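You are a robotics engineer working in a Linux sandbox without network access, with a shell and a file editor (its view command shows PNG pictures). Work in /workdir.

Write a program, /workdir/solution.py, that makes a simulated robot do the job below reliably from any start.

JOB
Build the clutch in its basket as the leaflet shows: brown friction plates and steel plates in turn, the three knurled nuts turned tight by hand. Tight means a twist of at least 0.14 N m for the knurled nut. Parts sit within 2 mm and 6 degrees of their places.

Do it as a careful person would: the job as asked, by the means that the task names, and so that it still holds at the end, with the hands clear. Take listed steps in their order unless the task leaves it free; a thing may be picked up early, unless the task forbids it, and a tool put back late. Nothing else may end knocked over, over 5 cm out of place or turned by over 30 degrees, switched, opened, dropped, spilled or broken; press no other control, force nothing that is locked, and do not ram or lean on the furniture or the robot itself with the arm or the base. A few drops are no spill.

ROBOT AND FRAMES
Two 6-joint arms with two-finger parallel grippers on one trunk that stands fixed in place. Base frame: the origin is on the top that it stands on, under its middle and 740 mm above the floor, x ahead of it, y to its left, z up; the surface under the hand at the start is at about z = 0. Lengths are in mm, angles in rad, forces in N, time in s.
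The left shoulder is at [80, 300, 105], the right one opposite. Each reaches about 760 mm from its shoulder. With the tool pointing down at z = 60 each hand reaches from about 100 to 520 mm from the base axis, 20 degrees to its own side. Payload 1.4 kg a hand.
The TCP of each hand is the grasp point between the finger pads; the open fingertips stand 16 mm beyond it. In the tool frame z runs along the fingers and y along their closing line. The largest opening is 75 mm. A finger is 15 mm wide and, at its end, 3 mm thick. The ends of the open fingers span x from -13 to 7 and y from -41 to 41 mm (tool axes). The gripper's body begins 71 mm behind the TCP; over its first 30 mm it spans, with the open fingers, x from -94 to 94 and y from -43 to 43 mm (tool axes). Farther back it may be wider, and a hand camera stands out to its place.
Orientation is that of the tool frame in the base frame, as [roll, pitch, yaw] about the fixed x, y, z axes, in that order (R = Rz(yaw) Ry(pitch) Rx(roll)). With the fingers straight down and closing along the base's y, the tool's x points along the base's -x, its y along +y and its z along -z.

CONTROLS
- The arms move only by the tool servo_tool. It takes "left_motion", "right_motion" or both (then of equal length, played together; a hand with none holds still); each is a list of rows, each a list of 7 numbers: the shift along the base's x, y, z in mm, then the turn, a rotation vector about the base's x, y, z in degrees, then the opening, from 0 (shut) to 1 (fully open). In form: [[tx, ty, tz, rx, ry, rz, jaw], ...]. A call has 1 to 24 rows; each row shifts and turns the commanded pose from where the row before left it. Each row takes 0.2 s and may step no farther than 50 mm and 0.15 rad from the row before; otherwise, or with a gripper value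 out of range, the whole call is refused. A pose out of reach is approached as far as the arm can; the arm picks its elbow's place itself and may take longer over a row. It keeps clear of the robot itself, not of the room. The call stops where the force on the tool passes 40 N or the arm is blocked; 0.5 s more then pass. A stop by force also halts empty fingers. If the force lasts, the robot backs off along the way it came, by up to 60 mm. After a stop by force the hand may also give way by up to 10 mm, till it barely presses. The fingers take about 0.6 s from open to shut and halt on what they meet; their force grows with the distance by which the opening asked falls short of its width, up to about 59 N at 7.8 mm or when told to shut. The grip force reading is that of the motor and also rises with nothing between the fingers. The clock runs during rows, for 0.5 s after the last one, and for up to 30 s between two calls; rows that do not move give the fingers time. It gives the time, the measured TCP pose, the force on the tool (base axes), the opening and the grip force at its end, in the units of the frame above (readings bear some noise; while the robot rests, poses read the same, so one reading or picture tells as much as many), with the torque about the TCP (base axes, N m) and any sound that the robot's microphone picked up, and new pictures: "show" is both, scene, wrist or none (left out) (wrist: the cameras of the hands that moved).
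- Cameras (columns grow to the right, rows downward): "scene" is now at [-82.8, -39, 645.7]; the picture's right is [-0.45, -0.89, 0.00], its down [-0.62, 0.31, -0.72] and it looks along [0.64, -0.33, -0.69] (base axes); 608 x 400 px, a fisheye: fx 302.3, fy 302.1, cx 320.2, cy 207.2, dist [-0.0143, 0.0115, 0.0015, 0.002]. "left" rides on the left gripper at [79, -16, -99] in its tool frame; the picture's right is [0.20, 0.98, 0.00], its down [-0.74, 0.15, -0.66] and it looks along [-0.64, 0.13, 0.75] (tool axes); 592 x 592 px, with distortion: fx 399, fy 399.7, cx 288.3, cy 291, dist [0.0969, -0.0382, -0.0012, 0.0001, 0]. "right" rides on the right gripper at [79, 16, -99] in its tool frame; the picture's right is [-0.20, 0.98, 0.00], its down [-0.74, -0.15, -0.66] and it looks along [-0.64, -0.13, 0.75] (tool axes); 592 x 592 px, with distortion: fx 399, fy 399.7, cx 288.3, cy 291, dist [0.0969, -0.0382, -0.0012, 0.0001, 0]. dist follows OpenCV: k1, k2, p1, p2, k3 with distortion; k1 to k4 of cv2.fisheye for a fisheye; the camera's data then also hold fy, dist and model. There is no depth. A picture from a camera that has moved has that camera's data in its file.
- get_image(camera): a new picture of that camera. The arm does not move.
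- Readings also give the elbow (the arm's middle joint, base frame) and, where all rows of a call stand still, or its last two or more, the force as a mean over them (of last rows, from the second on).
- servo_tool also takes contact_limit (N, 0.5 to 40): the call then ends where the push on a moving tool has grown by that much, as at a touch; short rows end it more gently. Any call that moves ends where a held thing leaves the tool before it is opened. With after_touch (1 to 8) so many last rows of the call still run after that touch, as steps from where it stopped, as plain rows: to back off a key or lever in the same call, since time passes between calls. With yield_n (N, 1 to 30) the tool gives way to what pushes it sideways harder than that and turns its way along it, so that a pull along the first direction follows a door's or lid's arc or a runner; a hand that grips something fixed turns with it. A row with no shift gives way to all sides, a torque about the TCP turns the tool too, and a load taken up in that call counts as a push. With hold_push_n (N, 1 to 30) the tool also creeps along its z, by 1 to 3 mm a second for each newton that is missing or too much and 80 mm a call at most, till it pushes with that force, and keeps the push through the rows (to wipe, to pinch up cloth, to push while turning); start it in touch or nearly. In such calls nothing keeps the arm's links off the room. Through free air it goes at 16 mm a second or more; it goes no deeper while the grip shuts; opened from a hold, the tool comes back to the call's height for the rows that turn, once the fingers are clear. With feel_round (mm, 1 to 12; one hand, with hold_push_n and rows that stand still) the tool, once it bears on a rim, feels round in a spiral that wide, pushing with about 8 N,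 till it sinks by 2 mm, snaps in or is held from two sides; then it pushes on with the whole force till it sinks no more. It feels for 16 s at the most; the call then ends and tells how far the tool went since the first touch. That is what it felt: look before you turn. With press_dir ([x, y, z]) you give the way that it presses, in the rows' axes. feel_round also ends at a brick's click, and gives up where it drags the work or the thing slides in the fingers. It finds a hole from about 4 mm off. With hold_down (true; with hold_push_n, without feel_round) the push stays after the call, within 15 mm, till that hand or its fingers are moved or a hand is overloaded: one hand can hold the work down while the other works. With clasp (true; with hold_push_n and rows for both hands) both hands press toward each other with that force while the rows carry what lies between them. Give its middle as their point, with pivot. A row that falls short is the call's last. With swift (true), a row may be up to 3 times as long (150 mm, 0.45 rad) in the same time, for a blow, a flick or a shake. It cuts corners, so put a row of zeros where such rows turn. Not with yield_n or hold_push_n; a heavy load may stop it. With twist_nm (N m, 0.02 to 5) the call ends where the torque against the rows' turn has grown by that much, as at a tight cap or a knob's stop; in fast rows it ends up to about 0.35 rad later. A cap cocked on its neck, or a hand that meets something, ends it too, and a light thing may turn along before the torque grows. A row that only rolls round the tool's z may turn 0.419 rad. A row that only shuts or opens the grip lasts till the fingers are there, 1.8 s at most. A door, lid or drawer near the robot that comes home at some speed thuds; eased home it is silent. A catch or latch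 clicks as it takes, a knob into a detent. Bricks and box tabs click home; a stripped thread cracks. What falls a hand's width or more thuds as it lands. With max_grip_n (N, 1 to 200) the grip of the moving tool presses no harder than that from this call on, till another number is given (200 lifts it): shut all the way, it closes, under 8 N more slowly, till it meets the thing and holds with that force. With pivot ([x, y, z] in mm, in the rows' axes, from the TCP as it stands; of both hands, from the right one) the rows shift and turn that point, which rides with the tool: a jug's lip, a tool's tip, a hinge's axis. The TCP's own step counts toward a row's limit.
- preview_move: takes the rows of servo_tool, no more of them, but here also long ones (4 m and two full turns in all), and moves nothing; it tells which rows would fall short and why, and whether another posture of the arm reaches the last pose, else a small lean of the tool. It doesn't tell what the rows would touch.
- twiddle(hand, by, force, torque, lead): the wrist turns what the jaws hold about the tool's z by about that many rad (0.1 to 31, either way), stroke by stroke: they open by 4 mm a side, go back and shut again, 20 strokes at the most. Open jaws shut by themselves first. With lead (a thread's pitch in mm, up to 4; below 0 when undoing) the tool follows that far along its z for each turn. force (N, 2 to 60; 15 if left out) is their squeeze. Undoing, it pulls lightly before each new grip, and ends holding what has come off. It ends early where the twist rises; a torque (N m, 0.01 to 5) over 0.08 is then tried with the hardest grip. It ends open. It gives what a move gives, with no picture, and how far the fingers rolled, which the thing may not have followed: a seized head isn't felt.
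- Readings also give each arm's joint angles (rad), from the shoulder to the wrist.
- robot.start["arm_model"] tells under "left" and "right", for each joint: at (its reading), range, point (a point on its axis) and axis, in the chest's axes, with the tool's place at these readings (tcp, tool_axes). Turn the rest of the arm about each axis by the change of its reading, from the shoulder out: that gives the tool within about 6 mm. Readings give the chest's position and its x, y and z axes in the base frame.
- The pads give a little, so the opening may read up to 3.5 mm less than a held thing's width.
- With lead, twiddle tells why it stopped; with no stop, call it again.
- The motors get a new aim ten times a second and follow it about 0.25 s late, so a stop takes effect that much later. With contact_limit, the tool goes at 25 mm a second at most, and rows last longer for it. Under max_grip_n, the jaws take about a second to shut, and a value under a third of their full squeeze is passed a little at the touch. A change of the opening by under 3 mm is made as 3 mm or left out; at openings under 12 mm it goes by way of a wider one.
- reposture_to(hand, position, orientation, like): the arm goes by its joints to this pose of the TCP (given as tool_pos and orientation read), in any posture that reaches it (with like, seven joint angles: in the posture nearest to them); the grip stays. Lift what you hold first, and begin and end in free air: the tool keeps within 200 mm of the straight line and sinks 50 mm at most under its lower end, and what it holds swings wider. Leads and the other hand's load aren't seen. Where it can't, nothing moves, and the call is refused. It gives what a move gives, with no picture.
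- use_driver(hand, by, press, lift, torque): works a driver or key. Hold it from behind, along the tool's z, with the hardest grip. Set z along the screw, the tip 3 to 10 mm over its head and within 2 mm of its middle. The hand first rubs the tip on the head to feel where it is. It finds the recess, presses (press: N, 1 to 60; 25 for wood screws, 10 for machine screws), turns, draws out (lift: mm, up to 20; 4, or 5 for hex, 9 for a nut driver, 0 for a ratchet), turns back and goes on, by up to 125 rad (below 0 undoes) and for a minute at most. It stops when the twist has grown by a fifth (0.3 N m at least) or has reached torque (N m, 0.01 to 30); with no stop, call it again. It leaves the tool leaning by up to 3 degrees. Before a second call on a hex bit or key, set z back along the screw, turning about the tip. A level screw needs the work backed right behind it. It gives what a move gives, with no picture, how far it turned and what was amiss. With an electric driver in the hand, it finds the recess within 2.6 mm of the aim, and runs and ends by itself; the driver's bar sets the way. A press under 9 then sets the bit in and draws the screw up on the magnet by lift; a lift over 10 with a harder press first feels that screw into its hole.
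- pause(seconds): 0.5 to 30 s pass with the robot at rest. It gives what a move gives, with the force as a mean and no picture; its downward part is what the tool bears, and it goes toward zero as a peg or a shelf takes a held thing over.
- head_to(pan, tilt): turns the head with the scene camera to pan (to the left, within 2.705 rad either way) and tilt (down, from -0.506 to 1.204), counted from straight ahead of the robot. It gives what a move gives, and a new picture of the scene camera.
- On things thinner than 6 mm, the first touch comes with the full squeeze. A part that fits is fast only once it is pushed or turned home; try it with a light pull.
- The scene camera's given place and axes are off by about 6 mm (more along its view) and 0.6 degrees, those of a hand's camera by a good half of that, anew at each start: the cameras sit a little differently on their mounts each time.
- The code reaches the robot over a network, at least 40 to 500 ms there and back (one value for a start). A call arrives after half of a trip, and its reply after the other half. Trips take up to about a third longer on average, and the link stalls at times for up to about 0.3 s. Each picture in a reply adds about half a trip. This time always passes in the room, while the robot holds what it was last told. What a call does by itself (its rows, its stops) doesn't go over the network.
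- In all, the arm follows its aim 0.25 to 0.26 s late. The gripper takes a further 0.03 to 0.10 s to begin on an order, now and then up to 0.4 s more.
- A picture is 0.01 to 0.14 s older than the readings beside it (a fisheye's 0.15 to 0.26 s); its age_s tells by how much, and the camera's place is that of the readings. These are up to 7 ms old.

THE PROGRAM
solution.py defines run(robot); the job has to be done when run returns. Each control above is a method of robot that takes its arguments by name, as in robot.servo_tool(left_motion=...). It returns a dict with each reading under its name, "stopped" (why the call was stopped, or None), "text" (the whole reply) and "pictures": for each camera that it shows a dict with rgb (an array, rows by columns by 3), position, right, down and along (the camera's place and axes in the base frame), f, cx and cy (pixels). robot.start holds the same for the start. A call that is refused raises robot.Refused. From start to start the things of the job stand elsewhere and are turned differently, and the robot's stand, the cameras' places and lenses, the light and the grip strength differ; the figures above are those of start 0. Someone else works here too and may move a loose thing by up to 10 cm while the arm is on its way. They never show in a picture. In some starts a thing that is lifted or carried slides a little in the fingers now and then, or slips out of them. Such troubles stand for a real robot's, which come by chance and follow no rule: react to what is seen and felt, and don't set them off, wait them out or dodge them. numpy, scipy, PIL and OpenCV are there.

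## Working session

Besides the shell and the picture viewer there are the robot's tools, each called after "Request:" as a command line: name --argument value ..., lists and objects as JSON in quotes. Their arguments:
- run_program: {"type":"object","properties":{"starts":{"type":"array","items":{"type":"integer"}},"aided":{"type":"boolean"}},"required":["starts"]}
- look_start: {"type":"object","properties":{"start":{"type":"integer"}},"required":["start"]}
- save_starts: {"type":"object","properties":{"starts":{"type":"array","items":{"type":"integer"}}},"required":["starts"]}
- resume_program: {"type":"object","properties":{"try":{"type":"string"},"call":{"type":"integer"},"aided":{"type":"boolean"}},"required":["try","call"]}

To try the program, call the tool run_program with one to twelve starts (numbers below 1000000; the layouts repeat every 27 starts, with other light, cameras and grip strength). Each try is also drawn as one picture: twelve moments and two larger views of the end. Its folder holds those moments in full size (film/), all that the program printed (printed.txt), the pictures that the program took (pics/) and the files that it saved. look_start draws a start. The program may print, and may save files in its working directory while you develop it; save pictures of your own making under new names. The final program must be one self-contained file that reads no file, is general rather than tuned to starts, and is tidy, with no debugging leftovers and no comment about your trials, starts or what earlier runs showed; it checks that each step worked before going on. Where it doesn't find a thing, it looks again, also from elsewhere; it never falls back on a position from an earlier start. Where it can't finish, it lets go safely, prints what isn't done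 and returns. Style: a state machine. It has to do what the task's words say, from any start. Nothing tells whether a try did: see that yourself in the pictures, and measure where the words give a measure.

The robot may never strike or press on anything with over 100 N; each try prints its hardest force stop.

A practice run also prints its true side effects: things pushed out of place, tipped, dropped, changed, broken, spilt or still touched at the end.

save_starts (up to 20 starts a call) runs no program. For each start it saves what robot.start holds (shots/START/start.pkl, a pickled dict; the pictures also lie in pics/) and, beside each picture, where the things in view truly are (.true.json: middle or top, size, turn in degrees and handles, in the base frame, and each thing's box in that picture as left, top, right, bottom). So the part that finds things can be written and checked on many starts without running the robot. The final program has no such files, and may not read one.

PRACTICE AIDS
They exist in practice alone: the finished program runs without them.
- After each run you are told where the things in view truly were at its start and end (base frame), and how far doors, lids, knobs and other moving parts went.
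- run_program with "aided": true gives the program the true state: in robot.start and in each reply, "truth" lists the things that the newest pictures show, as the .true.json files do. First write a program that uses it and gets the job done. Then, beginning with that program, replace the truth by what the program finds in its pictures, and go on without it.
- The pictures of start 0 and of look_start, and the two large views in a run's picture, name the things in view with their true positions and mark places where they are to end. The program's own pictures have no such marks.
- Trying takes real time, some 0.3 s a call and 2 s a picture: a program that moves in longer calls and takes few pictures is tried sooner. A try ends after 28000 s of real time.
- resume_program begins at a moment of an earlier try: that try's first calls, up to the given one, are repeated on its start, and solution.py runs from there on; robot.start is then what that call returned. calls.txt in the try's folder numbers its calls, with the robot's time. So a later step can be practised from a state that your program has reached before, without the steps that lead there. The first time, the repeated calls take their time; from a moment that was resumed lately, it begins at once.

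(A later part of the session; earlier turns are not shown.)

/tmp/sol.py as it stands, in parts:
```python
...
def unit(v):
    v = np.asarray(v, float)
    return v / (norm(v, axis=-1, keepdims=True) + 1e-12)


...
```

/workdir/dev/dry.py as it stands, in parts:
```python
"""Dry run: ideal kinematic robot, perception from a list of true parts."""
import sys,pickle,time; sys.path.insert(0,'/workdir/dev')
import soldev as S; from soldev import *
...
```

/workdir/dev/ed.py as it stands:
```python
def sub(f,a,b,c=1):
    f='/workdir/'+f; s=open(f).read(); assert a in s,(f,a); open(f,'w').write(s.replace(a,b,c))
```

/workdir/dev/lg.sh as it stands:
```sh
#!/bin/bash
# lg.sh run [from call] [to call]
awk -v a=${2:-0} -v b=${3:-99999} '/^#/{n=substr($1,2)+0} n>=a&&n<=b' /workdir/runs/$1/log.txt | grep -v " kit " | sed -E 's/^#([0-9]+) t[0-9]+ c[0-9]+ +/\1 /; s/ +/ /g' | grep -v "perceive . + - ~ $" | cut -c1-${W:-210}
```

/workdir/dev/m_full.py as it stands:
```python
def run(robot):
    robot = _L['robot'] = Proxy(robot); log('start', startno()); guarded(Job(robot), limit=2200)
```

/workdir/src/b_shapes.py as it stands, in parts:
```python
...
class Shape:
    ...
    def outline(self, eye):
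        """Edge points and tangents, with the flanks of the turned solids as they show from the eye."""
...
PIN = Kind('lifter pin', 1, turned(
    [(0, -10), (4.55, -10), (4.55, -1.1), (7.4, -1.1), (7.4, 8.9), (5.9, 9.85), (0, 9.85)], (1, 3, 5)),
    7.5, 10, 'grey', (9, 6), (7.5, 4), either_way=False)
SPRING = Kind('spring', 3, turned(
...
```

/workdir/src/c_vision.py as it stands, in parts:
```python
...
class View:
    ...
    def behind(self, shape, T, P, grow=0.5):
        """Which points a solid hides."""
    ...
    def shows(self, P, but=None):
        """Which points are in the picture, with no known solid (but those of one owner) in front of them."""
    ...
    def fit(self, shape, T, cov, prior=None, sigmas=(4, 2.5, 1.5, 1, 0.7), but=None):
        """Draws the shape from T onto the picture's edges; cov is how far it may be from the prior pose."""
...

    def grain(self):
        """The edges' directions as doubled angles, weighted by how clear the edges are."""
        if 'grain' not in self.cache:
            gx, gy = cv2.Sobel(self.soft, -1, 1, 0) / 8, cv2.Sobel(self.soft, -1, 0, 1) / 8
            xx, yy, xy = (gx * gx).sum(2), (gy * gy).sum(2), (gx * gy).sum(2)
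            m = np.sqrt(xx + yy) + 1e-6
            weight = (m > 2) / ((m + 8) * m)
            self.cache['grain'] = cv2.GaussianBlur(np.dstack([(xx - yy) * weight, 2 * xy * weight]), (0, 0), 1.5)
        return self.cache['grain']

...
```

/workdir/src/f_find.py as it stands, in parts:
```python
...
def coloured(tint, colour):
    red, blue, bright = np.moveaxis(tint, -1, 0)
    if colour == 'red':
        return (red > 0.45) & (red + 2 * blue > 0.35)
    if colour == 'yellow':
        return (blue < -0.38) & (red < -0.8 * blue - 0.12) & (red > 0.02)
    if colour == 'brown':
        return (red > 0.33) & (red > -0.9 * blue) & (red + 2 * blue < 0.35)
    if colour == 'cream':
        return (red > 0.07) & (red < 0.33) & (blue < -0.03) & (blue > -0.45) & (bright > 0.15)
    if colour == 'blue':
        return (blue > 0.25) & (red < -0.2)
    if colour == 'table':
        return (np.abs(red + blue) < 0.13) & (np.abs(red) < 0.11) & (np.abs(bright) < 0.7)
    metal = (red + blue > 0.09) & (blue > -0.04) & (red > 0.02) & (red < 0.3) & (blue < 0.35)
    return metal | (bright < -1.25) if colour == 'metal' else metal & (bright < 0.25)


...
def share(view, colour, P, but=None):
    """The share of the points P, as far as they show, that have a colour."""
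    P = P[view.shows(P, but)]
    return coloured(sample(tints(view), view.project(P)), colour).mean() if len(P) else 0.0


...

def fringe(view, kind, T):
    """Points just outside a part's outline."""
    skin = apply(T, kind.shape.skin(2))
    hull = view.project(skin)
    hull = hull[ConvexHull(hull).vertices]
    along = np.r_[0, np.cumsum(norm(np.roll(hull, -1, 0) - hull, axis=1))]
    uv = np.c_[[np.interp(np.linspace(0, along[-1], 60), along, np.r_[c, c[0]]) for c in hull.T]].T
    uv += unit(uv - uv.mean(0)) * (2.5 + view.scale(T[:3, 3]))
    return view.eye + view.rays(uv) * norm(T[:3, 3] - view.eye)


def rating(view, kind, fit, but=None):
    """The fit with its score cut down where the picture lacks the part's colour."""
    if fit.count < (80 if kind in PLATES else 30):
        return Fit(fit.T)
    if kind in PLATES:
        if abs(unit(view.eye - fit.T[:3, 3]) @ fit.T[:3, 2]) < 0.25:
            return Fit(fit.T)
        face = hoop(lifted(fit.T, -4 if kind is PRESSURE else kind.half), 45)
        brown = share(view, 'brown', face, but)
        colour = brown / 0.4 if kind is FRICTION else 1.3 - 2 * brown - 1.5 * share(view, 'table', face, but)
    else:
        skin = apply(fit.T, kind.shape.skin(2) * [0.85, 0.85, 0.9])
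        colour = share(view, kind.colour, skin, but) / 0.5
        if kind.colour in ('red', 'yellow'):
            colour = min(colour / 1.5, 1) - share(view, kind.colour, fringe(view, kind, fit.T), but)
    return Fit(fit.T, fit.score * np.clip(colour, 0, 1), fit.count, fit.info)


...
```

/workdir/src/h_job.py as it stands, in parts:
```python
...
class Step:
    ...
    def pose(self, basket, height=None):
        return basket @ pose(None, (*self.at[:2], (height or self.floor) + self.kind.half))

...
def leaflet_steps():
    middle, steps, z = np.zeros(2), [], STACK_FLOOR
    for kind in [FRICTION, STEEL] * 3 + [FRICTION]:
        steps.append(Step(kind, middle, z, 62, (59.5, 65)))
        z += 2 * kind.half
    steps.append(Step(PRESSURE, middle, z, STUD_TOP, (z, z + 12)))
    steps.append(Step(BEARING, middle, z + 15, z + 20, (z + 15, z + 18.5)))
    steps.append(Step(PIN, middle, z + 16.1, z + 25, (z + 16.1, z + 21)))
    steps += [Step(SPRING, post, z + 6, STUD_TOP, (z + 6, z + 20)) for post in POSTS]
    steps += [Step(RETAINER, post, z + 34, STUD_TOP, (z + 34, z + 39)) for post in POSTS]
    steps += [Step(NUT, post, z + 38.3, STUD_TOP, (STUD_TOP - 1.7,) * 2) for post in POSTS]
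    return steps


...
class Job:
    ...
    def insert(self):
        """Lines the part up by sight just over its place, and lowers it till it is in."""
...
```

```bash
cd /workdir && W=190 dev/lg.sh 016_start45 690 720; echo; W=190 dev/lg.sh 016_start27 180 225 | cut -c1-170
```

```text
692 stroke [93.08 30. 0.21] deg 61 False tw 0.14 [-2.2 -2.6 -0.5] [-0.0 -0.8 -0.2|-0.4 0.2 -1.4]
695 CUT stopped in row 12 (right hand): the torque grew by the amount asked; the commanded pose is now the measured one
696 stroke [93.08 31.56 0.21] deg 30 True tw 0.00 [0.9 1.7 1.4] [-0.9 0.6 -1.6|-0.1 0.9 -34.7]
697 == choose todo1
697 == search 
699 == choose todo1
699 == search 
701 == choose todo1
701 == search 
703 perceive r + nut(178.1,98.6,7.4 t6 y-151)s1.1 - ~ 
703 == choose todo1
703 == inspect nut(178.1,98.6,7.4 t6 y-151)s1.1TRUE none 
703 plan nut(178.1,98.6,7.4 t6 y-151)s1.1 r cost 1.6 slant 0 w20 held [ 0.5 0. 13.5] q [ 0.58 0.98 0.77 1.36 1.45 -0.97] -> seat (-13.4,-22.8,107.3 t0 y75)
705 perceive r + nut(176.3,96.4,11.7 t88 y64)s2.4 - nut(178.1,98.6,7.4 t6 y-151)s1.1 ~ 
705 == choose todo1
705 == inspect nut(176.3,96.4,11.7 t88 y64)s2.4TRUE(177.0,98.0,10.0 t90 y-12 z[-3.0, 23.0]) 
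705 plan nut(176.3,96.4,11.7 t88 y64)s2.4 l cost 56.0 slant 45 w20 held [-6.29 0. 16.12] q [ 0.57 0.66 1.48 0.44 0.94 -1.11] -> spot (-50.0,110.0,7.0 t0 y-152)
710 plan nut(176.3,97.0,9.9 t93 y-90)s2.6 None
715 plan nut(176.2,96.9,10.8 t89 y55)s2.3 None
715 == make_room nut(176.2,96.9,10.8 t89 y55)s2.3TRUE(177.0,98.0,10.0 t90 y-12 z[-3.0, 23.0]) 
715 !! TROUBLE there is no way to take the knurled nut
715 == recover 
715 == choose todo1
715 == inspect nut(176.2,96.9,10.8 t89 y55)s2.3TRUE(177.0,98.0,10.0 t90 y-12 z[-3.0, 23.0]) 
715 plan nut(176.2,96.9,10.8 t89 y55)s2.3 None
717 perceive r + - ~ nut(177.0,98.6,8.9 t85 y73)s2.2
717 plan nut(177.0,98.6,8.9 t85 y73)s2.2 None
717 == make_room nut(177.0,98.6,8.9 t85 y73)s2.2TRUE(177.0,98.0,10.0 t90 y-12 z[-3.0, 23.0]) 
717 !! TROUBLE there is no way to take the knurled nut
717 == recover 
717 == choose todo1
717 == inspect nut(177.0,98.6,8.9 t85 y73)s2.2TRUE(177.0,98.0,10.0 t90 y-12 z[-3.0, 23.0]) 
717 plan nut(177.0,98.6,8.9 t85 y73)s2.2 None
719 plan nut(177.4,99.0,8.0 t85 y72)s2.2 None
719 == make_room nut(177.4,99.0,8.0 t85 y72)s2.2TRUE(177.0,98.0,10.0 t90 y-12 z[-3.0, 23.0]) 
719 !! TROUBLE there is no way to take the knurled nut
719 == recover 
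719 == choose todo1
719 == inspect nut(177.4,99.0,8.0 t85 y72)s2.2TRUE(177.0,98.0,10.0 t90 y-12 z[-3.0, 23.0]) 
719 plan nut(177.4,99.0,8.0 t85 y72)s2.2 None

180 weigh True 0.63 [0.6 0.3 -0.1|-1.0 -0.7 -0.0] part (110.2,17.8,44.2 t1 y-11) w24.6 F [ 0.8 0.1 -0.7] TRUE(111.0,18.0,44.0 t1 y-53 z[39.0, 49.0])
180 == carry 
181 == insert 
182 weigh True 0.63 [0.3 0.1 -0.3|0.1 0.7 -0.0] part (-0.4,0.2,122.3 t1 y-7) w24.6 F [-0.1 -0.9 -0.7] TRUE(0.0,0.0,121.0 t1 y-49 z[116.0, 127.0])
184 weigh True 0.60 [0.1 -0.1 -0.1|0.2 0.3 -0.0] part (-0.6,-0.8,82.3 t1 y-7) w24.6 F [1.1 1.5 0.4] TRUE(0.0,-1.0,81.0 t1 y-49 z[76.0, 87.0])
186 weigh True 0.62 [0.2 0.1 -0.2|0.1 0.1 -0.0] part (-1.3,-0.4,76.6 t1 y-7) w24.6 F [1.9 1.2 4.5] TRUE(0.0,-1.0,75.0 t1 y-49 z[70.0, 81.0])
189 weigh True 0.60 [-0.2 -0.1 0.3|-0.0 -0.2 -0.0] part (0.9,-0.6,81.3 t0 y-7) w24.6 F [ 0.7 0.1 -0.5] TRUE(2.0,-1.0,80.0 t1 y-48 z[75.0, 86.0])
191 weigh True 0.63 [-0.1 0.0 0.1|-0.2 -0.3 -0.0] part (-0.8,-0.5,76.1 t1 y-6) w24.6 F [0.9 1.1 4.4] TRUE(0.0,-1.0,75.0 t1 y-48 z[70.0, 81.0])
194 weigh True 0.62 [0.3 0.0 -0.3|0.1 0.5 -0.0] part (1.0,0.3,83.7 t0 y-6) w24.6 F [-0.1 0.2 0.8] TRUE(2.0,0.0,83.0 t1 y-48 z[77.0, 88.0])
196 weigh True 0.63 [0.1 -0.0 -0.1|0.2 0.0 -0.0] part (-1.1,-0.1,76.5 t0 y-7) w24.6 F [1.2 0.6 5.2] TRUE(0.0,-1.0,75.0 t1 y-48 z[70.0, 81.0])
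199 weigh True 0.60 [-0.3 -0.1 0.3|-0.2 -0.3 0.0] part (0.5,0.2,81.0 t0 y-7) w24.6 F [-0.1 0.4 -0.2] TRUE(1.0,0.0,80.0 t1 y-48 z[75.0, 85.0])
201 weigh True 0.64 [-0.2 0.0 0.2|-0.1 -0.4 -0.0] part (-0.6,-0.5,76.0 t0 y-7) w24.6 F [1.6 1.5 4.5] TRUE(0.0,-1.0,75.0 t1 y-48 z[70.0, 81.0])
204 weigh True 0.61 [0.2 0.0 -0.2|-0.1 0.4 -0.0] part (0.9,0.2,82.7 t0 y-7) w24.6 F [-0.5 0.4 -0.2] TRUE(2.0,0.0,82.0 t1 y-48 z[77.0, 87.0])
206 weigh True 0.63 [-0.1 0.0 0.0|0.0 -0.2 -0.0] part (-0.9,-0.4,76.2 t0 y-7) w24.6 F [ 0.9 -0.1 5.2] TRUE(0.0,-1.0,75.0 t1 y-48 z[70.0, 81.0])
207 !! TROUBLE the release bearing does not go into its place
207 == recover 
209 weigh True 0.62 [-0.1 -0.0 0.2|0.2 -0.1 -0.0] part (0.1,-0.1,120.5 t0 y-7) w24.6 F [-0.9 0.2 -1. ] TRUE(1.0,0.0,120.0 t1 y-48 z[114.0, 125.0])
209 == carry 
210 == put_down 
211 weigh True 0.61 [0.3 0.1 -0.4|0.2 0.1 -0.0] part (-188.3,149.7,51.2 t0 y81) w24.6 F [-0.9 -0.1 0.2] TRUE(-187.0,151.0,49.0 t1 y39 z[44.0, 55.0])
213 grip 35 -> 34.6 tool (-189.1,151.2,22.6 t179 y-99)
215 == choose todo11
215 == inspect bear(-188.5,150.1,5.0 t0 y81)s2.4TRUE(-188.0,150.0,5.0 t0 y39 z[0.0, 10.0]) 
215 plan bear(-188.5,150.1,5.0 t0 y81)s2.4 r cost 4.8 slant 0 w26 held [ 0.5 0. 15.5] q [1.4 0.18 2.06 0.91 1.58 0.02] -> seat (0.0,0.0,77.5 t0 y-7)
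217 == grasp bear(-188.5,150.1,5.0 t0 y80)s2.4TRUE(-188.0,150.0,5.0 t0 y39 z[0.0, 10.0]) 
219 grip 0 -> 24.6 tool (-187.8,151.4,20.3 t179 y-100)
221 weigh True 0.62 [0.5 0.4 -0.9|-0.4 0.9 -0.0] part (-188.6,149.1,49.7 t1 y80) w24.6 F [ 0.1 -0.2 0.2] TRUE(-188.0,150.0,48.0 t0 y39 z[43.0, 53.0])
221 == carry 
222 == insert 
223 weigh True 0.61 [-0.3 -0.1 0.5|-0.1 -0.1 0.0] part (0.8,-0.3,118.8 t0 y-7) w24.6 F [0.3 0. 0.8] TRUE(1.0,-1.0,118.0 t0 y-48 z[113.0, 124.0])
225 weigh True 0.60 [0.1 -0.0 -0.1|0.2 0.3 -0.0] part (-0.3,-0.5,83.1 t0 y-7) w24.6 F [-0.2 -0.1 0.8] TRUE(0.0,-1.0,83.0 t0 y-48 z[78.0, 88.0])
```

```bash
cd /workdir && n=$(grep -n "== start_thread" runs/016_start27/log.txt | head -1 | cut -d# -f2 | cut -d' ' -f1); W=175 dev/lg.sh 016_start27 $((n-6)) $((n+125)) | sed -E 's/\(right hand\).*//' | head -70
```

```text
558 weigh True 0.60 [-0.1 -0.0 0.1|0.1 0.1 -0.0] part (27.7,1.2,104.4 t0 y66) w18.5 F [ 1. 0.3 -0.1] TRUE none
561 weigh True 0.56 [-0.2 -0.1 0.3|-0.1 -0.1 0.0] part (25.3,-0.1,112.2 t0 y66) w18.5 F [ 1. 0.9 -0.9] TRUE none
563 weigh True 0.57 [-0.1 -0.0 0.1|0.1 -0.2 -0.0] part (26.4,-0.1,106.5 t1 y66) w18.5 F [1.1 1.5 0.4] TRUE none
563 == start_thread 
567 == run_down 
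569 nut_height 96.6 -> 98.7 0.64 (26.5,-0.2,105.7 t1 y-0) TRUE(169.0,-60.0,7.0 t0 y174 z[0.0, 14.0]) turn -0.2
573 stroke [98.68 12. 0.1 ] deg 205 False tw 0.09 [4.4 0.8 1.4] [-0.1 1.4 0.5|0.3 -0.1 -0.2]
577 stroke [98.11 12. 0.1 ] deg 205 False tw 0.11 [5.7 1.2 3.5] [-0.3 1.0 0.2|0.2 -0.1 -0.2]
581 stroke [97.54 12. 0.1 ] deg 206 False tw 0.07 [-3.7 -0.2 0.1] [-0.2 1.1 0.2|0.3 -0.2 -0.2]
585 stroke [96.97 12. 0.1 ] deg 206 False tw 0.10 [3.9 0.7 1.5] [0.3 -0.1 -0.1|0.3 -0.3 -0.5]
589 stroke [96.4 12. 0.1] deg 206 False tw 0.08 [4.4 0.5 2.5] [0.2 0.1 0.2|0.4 -0.1 -0.6]
590 nut_height 95.8 -> 95.9 0.65 (26.6,0.1,102.9 t1 y-0) TRUE none turn -0.1
594 stroke [95.92 12. 0.1 ] deg 206 False tw 0.08 [3.5 0.2 1.8] [-0.6 0.9 0.2|0.4 0.0 -0.4]
598 stroke [95.35 12. 0.1 ] deg 206 False tw 0.05 [3. 1.3 1.3] [-0.3 2.0 0.1|0.3 0.1 -0.2]
602 stroke [94.77 12. 0.1 ] deg 205 False tw 0.11 [-2.9 -1.2 0.7] [-0.2 1.4 -0.1|0.4 0.1 -0.2]
606 stroke [94.2 12. 0.1] deg 205 False tw 0.08 [-3.5 -1. 0.2] [-0.2 0.7 -0.5|0.4 0.1 -0.6]
610 stroke [93.63 12. 0.1 ] deg 205 False tw 0.15 [ 6.3 -0.1 3.2] [0.1 0.3 -0.3|0.2 0.1 -0.9]
611 nut_height 93.1 -> 93.4 0.62 (26.5,0.2,100.4 t1 y-0) TRUE none turn -0.1
615 stroke [93.4 12. 0.1] deg 205 False tw 0.13 [5.7 0.8 2.6] [-0.2 0.2 -0.4|0.0 -0.2 -0.7]
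619 stroke [92.83 12. 0.1 ] deg 205 False tw 0.08 [0.6 0. 1.5] [-0.3 0.4 -0.4|0.1 0.0 -0.7]
620 nut_height 92.3 -> 93.4 0.63 (26.5,0.0,100.4 t1 y-0) TRUE none turn -0.2
620 == tighten 
624 stroke [93.39 30. 0.21] deg 60 False tw 0.16 [-1.8 -1.5 -0.1] [-0.6 0.6 0.1|-0.1 -0.0 -1.4]
628 stroke [93.39 31.56 0.21] deg 59 False tw 0.20 [-1.6 0.6 -0.5] [-0.6 0.7 0.3|-0.4 -0.1 -1.8]
631 CUT stopped in row 15 
632 stroke [93.39 33.11 0.21] deg 38 True tw -0.02 [0.5 1.2 0.4] [-0.8 0.3 0.0|-0.1 -0.4 -25.2]
633 == choose todo2
633 == inspect nut(169.9,-60.5,7.0 t1 y-0)s1.9TRUE none 
633 plan nut(169.9,-60.5,7.0 t1 y-0)s1.9 r cost 0.9 slant 0 w20 held [ 0.5 0. 13.5] q [ 0.2 0.59 1.48 1.06 1.58 -1.19] -> seat (-13.1,23.0,107.3 t0 y74)
635 == grasp nut(169.5,-59.8,7.0 t1 y0)s2.3TRUE(169.0,-60.0,7.0 t0 y174 z[0.0, 14.0]) 
637 grip 0 -> 18.7 tool (170.2,-59.6,20.3 t178 y-100)
639 weigh True 0.58 [-0.8 0.1 -0.3|2.1 0.6 -0.0] part (168.8,-59.7,45.7 t2 y80) w18.7 F [-0.6 -0.5 -0.8] TRUE(169.0,-60.0,45.0 t0 y175 z[38.0, 52.0])
639 == carry 
640 == insert 
641 weigh True 0.61 [-0.5 -0.2 0.6|-0.3 -1.5 -0.0] part (-14.0,23.5,120.7 t2 y75) w18.7 F [-1.2 -0.6 0.4] TRUE none
643 weigh True 0.59 [-0.3 -0.1 0.3|-1.5 2.5 0.0] part (-12.8,24.2,112.4 t3 y74) w18.7 F [ 0.4 -0.8 0.6] TRUE none
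645 weigh True 0.64 [0.1 -0.0 -0.1|-0.3 0.2 0.0] part (-12.4,24.1,104.9 t1 y74) w18.6 F [1.3 1.3 0.2] TRUE none
648 weigh True 0.59 [-0.3 -0.0 0.4|-0.0 -0.4 0.0] part (-13.4,23.6,111.6 t0 y74) w18.7 F [ 0.8 0.6 -0.4] TRUE none
650 weigh True 0.63 [-0.2 0.0 -0.0|-0.2 0.8 0.0] part (-12.4,24.3,104.7 t0 y74) w18.7 F [0.2 1.5 0.5] TRUE none
653 weigh True 0.57 [-0.1 0.1 0.1|-0.3 -0.1 0.0] part (-13.5,23.2,113.4 t0 y75) w18.6 F [0.9 0.2 0.3] TRUE none
655 weigh True 0.65 [-0.0 -0.1 -0.2|-0.0 1.1 0.0] part (-12.4,24.2,104.8 t1 y75) w18.7 F [2.2 1.1 1.2] TRUE none
658 weigh True 0.56 [0.0 -0.0 0.0|0.3 -0.1 -0.0] part (-13.4,22.8,114.0 t0 y75) w18.6 F [ 0.2 -0.1 0. ] TRUE none
660 weigh True 0.58 [-0.1 0.0 -0.3|0.1 -1.3 -0.0] part (-12.6,23.6,106.2 t2 y74) w18.7 F [0.4 0.4 0.5] TRUE none
660 == start_thread 
664 == run_down 
666 nut_height 97.7 -> 99.5 0.66 (-13.0,23.2,106.5 t1 y0) TRUE none turn -0.0
670 stroke [99.51 12. 0.1 ] deg 203 False tw 0.09 [-3.1 -2.3 0.4] [0.2 0.4 0.3|0.4 0.2 -0.5]
674 stroke [98.94 12. 0.1 ] deg 204 False tw 0.13 [4.9 1.7 2.4] [-0.3 0.9 -0.1|-0.1 0.5 -0.2]
678 stroke [98.38 12. 0.1 ] deg 203 False tw 0.06 [ 0.8 0.6 -0.5] [-0.3 0.7 -0.0|0.2 -0.1 -0.4]
682 stroke [97.81 12. 0.1 ] deg 204 False tw 0.07 [3.2 1.1 2.2] [-0.1 0.7 0.3|0.2 0.3 -0.5]
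686 stroke [97.25 12. 0.1 ] deg 204 False tw 0.11 [2.9 2. 0.9] [0.1 0.0 0.3|0.2 -0.0 -0.5]
687 nut_height 96.7 -> 96.4 0.66 (-13.1,23.4,103.4 t1 y-0) TRUE none turn -0.2
```

```bash
cd /workdir && cp -r src /tmp/src_016 && cat > /tmp/e1.py <<'E'
import sys; sys.path.insert(0,'/workdir/dev')
from ed import sub
# colours
sub('src/f_find.py',"return (np.abs(red + blue) < 0.13) & (np.abs(red) < 0.11)","return (np.abs(red + blue) < 0.06) & (np.abs(red) < 0.11)")
sub('src/f_find.py',"metal = (red + blue > 0.09)","metal = (red + blue > 0.07)")
# fringe
sub('src/f_find.py','''def fringe(view, kind, T):
    """Points just outside a part's outline."""''','''def fringe(view, kind, T, but):
    """Points just outside a part's outline, but for those that others of its kind stand behind."""''')
sub('src/f_find.py','''    return view.eye + view.rays(uv) * norm(T[:3, 3] - view.eye)
''','''    rays = view.rays(uv)
    for owner, shape, other in view.solids:
        if shape is kind.shape and owner is not but and len(rays):
            rays = rays[~view.behind(shape, other, view.eye + 1000 * rays)]
    return view.eye + rays * norm(T[:3, 3] - view.eye)
''')
sub('src/f_find.py',"- share(view, kind.colour, fringe(view, kind, fit.T), but)","- 0.7 * share(view, kind.colour, fringe(view, kind, fit.T, but), but)")
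sub('src/f_find.py','''    P = P[view.shows(P, but)]
''','''    P = P[view.shows(P, but)] if len(P) else P
''')
# pin
sub('src/b_shapes.py','''[(0, -10), (4.55, -10), (4.55, -1.1), (7.4, -1.1), (7.4, 8.9), (5.9, 9.85), (0, 9.85)], (1, 3, 5)),
    7.5, 10, 'grey\'''','''[(0, -10.25), (4.55, -10.25), (4.55, -1.25), (7.5, -1.25), (7.5, 9.2), (6, 10.25), (0, 10.25)], (1, 3, 5)),
    7.5, 10.25, 'grey\'''')
sub('src/h_job.py',"z + 16.1, z + 25, (z + 16.1, z + 21)","z + 16, z + 25, (z + 16, z + 21)")
# ranged
sub('src/c_vision.py','''    def grain(self):''','''    def ranged(self, T, prior, cov):
        """A small thing's size tells its distance poorly: slides its pose along the line of sight toward a prior place."""
        ray = unit(T[:3, 3] - self.eye)
        pull = ray @ inv(cov[:3, :3])
        return pose(None, ray * (pull @ (prior - T[:3, 3])) / (pull @ ray + 1 / 16)) @ T

    def grain(self):''')
E
python /tmp/e1.py && ./build.sh dev/m_full.py && cat dev/ptest.py dev/dry.py dev/stats.py
```

```text
import sys,pickle,os,time; sys.path.insert(0,'/workdir/dev')
import soldev as S; from soldev import *
from lay import things,SH
from sheet import sheet
KN={v:k for k,v in SHORT.items()}
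BASK={0:(290,-200),22:(290,-200),26:(290,-200),13:(290,-150),18:(290,-150),20:(290,-150),6:(290,-300)}
EXTRA={0:[('nut',526,-416,7)],12:[('pin',350,-508,10)],16:[('nut',658,-358,7)],19:[('nut',474,-114,7)],23:[('pin',421,-533,10)],14:[('bear',310,-507,5)],8:[('S',180,-405,13)]}
def truth(n):
    n%=27;rot_=n in(4,5,7,10,14,15,16,19,24);K=inv(pose(rz(pi/4),(417,-219,0)) if rot_ else pose(None,(*BASK.get(n,(290,-100)),0)))
    T=[(SH[t['name']],apply(K,t['centre']),t['tilt']) for t in things(n) if t['name'] in SH]+[(e[0],apply(K,e[1:]),0) for e in EXTRA.get(n,[])]
    return [t for t in T if t[0]!='ret']+[('ret',np.array([135,y,22.]),0) for y in(115,165,215)]
def setup(run):
    d=pickle.load(open(f'/tmp/views/{run}.pkl','rb'))
    class R: start=d['start'];n=0;last={}
    S._L.update(robot=R,path='/tmp/pt_%s.txt'%run,f=None);w=World(R);st=d['stand']
    w.furniture=[(WALL,pose()),(BINS,pose()),(POLE,st),(LEAFLET,d['leaflet'])]
    for a in w.arms: a.stand=st;w.furniture.append((ARM_PLATE,st@pose(None,a.foot*[1,1,0])))
    def use(v):
        a=w.right if v['hand']=='right' else w.left;a.mount=v['mount'];a.width=v['width'];a.tool=lambda *x,**k:v['tool'];R.n=v['i']
        def look(arm): view=View(v['pic']);w.stage(view,arm);return view
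        w.look=look;return a
    return w,d['views'],use
COL={FRICTION:(0,255,0),STEEL:(0,255,0),PRESSURE:(0,255,255),BEARING:(255,0,255),PIN:(255,128,0),RETAINER:(0,128,255),NUT:(0,0,255),SPRING:(0,255,0)}
def picture(w,view,scale=1):
    img=cv2.resize(view.rgb,None,fx=scale,fy=scale,interpolation=cv2.INTER_CUBIC)
    for p in w.parts:
        if view.framed(view.project(p.p),-60): draw(view,p.kind.shape,p.T,img,scale,COL[p.kind],p)
    return img[::-1,::-1]
def compare(w,n):
    T=truth(n);left=list(w.parts);miss=[];bad=[]
    for k,p,t in T:
        m=min((q for q in left if SHORT[q.kind]==k),key=lambda q:norm(q.p-p),default=None)
        if m is None or norm(m.p-p)>15: miss.append('%s(%d,%d,%d t%d)'%(k,*p,t));continue
        left.remove(m);tt=tilt(m.T);f=lambda a:min(a,180-a) if m.kind.either_way else a
        if norm(m.p-p)>3.5 or abs(f(tt)-f(t))>8: bad.append('%s(%d,%d,%d t%d) off %s t%d'%(k,*p,t,(m.p-p).round(0),tt))
    return 'MISS '+' '.join(miss)+' | BAD '+' '.join(bad)+' | EXTRA '+' '.join(SHORT[q.kind]+'(%d,%d,%d t%d)'%(*q.p,tilt(q.T)) for q in left)
def test(run,keep=False):
    w,views,use=setup(run);ims=[];t=time.process_time();V=[]
    for v in views[3:]:
        view=w.perceive(use(v));V.append(view)
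        if keep: ims.append(picture(w,view))
    n=int(run.split('start')[1]);print(n,'%.1fs/pic'%((time.process_time()-t)/len(V)),compare(w,n),flush=True)
    return w,V,ims,views[3:]
if __name__=='__main__':
    for n in sys.argv[1:]: test(n if 'start' in n else f'012_start{n}')
"""Dry run: ideal kinematic robot, perception from a list of true parts."""
import sys,pickle,time; sys.path.insert(0,'/workdir/dev')
import soldev as S; from soldev import *
from lay import things,SH
KN={v:k for k,v in SHORT.items()}
class Fake:
    class Refused(Exception): pass
    def __init__(s,start):
        s.start=start;s.n=0;s.last=dict(start);s.T={};s.clock=0;s.pics=0
        for h in('left','right'):
            r,p,y=start[h+'_orientation'];s.T[h]=pose(rz(y)@ry(p)@rx(r),start[h+'_tool_pos'])
    def servo_tool(s,show=None,**kw):
        from scipy.spatial.transform import Rotation as Ro
        s.n+=1;r=dict(s.last);s.pics+=bool(show)
        for h in('left','right'):
            rows=kw.get(h+'_motion')
            if not rows: continue
            assert len(rows)<=24
            for row in rows:
                assert norm(row[:3])<=50 and norm(radians(row[3:6]))<=(.45 if kw.get('swift') else .15) and 0<=row[6]<=1,row
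                s.T[h]=nudge(s.T[h],np.r_[row[:3],radians(row[3:6])])
            s.clock+=.2*len(rows)+.8
            r[h+'_tool_pos']=s.T[h][:3,3];r[h+'_orientation']=Ro.from_matrix(s.T[h][:3,:3]).as_euler('xyz');w=row[6]*75
            pl=s.job.plan
            if pl and pl.arm.hand==h and abs(w-pl.grip.squeeze)<.1 and (s.job.world.load or abs(s.last[h+'_width']-pl.grip.loose)<.1 and len(rows)==1): w=pl.grip.width
            if kw.get('max_grip_n',200)<200 or kw.get('twist_nm'): w=19
            r[h+'_width']=w
        r['clock']=s.clock;r['stopped']='torque' if kw.get('twist_nm',0)>.205 else None;s.last=r;return r
    def twiddle(s,**kw): s.n+=1;return {**s.last,'stopped':'tight'}
def truth(n):
    try: return [(KN[k],T) for k,T in pickle.load(open('/workdir/dev/maps.pkl','rb'))[n]]
    except Exception: pass
    T=things(n);out=[]
    st=pickle.load(open(f'/workdir/shots/{n}/start.pkl','rb'));K=inv(find_fixture(View(st['pictures']['scene'])).T)
    for t in T:
        if t['name'] in SH: out.append((KN[SH[t['name']]],pose(None,[*apply(K,t['centre'])[:2],t['centre'][2]])))
    for k,ps_ in((RETAINER,[(135,y,22) for y in(115,165,215)]),(PIN,[(120,-20,10.25)]),(NUT,[(135,-y,17) for y in(115,165,215)])):
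        for p in ps_[:k.count-sum(a is k for a,_ in out)]: out.append((k,pose(None,p)))
    return out
def dry(n):
    st=pickle.load(open(f'/workdir/shots/{n}/start.pkl','rb'));rb=Fake(st);S._L.update(robot=rb,f=None,path=f'/tmp/dry{n}.txt',snap=False)
    hidden=[Part(k,T) for k,T in truth(n)]
    def look(w,arm):
        arm.play([],0,show='wrist');v=View(st['pictures'][arm.hand]);w.stage(v,arm);arm.calibrated=True;return v
    def revisit(w,v,p):
        if v.shows(apply(p.T,p.kind.shape.skin(4)),p).mean()>.4: p.sure=max(p.sure,v.scale(p.p));p.view=v.given
    def discover(w,v):
        for p in list(hidden):
            if norm(p.p-v.eye)<SIGHT and v.shows(apply(p.T,p.kind.shape.skin(4)),p).mean()>.6: hidden.remove(p);w.parts.append(p);p.sure=v.scale(p.p);p.view=v.given;p.score=.6
    World.look=look;World.revisit=revisit;World.discover=discover;World.weigh=lambda *a:True;World.seated=lambda w,v,p,s:Fit(s,.6,100)
    def nh(j,h): j.part.T=j.todo[0].pose(pose(),max(h,92.8));return max(h,92.8)
    Job.nut_height=nh
    job=rb.job=Job(rb);t=time.process_time();job.run();print(n,'todo',len(job.todo),'calls',rb.n,'pics',rb.pics,'clock %.0f cpu %.0f'%(rb.clock,time.process_time()-t),flush=True)
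if __name__=='__main__':
    for n in sys.argv[1:]: dry(int(n))
import re,sys,glob,numpy as np,collections
np.set_printoptions(precision=2,suppress=True)
D=collections.defaultdict(list)
for f in sorted(glob.glob('/workdir/runs/%s*/log.txt'%sys.argv[1])):
    kind=None
    for l in open(f):
        m=re.search(r'== grasp (\w+)\(',l)
        if m: kind=m[1]
        t=re.search(r'TRUE\(([-\d.]+),([-\d.]+),([-\d.]+) t(\d+).*?z\[([-\d.]+), ([-\d.]+)\]',l)
        if not t: continue
        tr=np.array(list(map(float,t.groups()[:3])));tr[2]=(tr[2]+float(t[5])+float(t[6]))/3
        for tag,pat in(('weigh',r'weigh True ([\d.]+) .*? part \(([-\d.]+),([-\d.]+),([-\d.]+)'),('seated',r'seated \w+ ([\d.]+) n\d+ \(([-\d.]+),([-\d.]+),([-\d.]+)'),('grasp',r'== grasp \w+()\(([-\d.]+),([-\d.]+),([-\d.]+)'),('nut_h',r'nut_height .*? ([\d.]+) \(([-\d.]+),([-\d.]+),([-\d.]+)')):
            m=re.search(pat,l)
            if m:
                e=np.array(list(map(float,m.groups()[1:])))-tr
                if np.abs(e).max()<12: D[tag,kind].append(np.r_[e,float(m[1] or 0)])
for k,v in sorted(D.items()):
    v=np.array(v);print(k,len(v),'med',np.median(v,0),'sd',v.std(0),'min score %.2f'%v[:,3].min(),'max',np.abs(v[:,:3]).max(0))
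```

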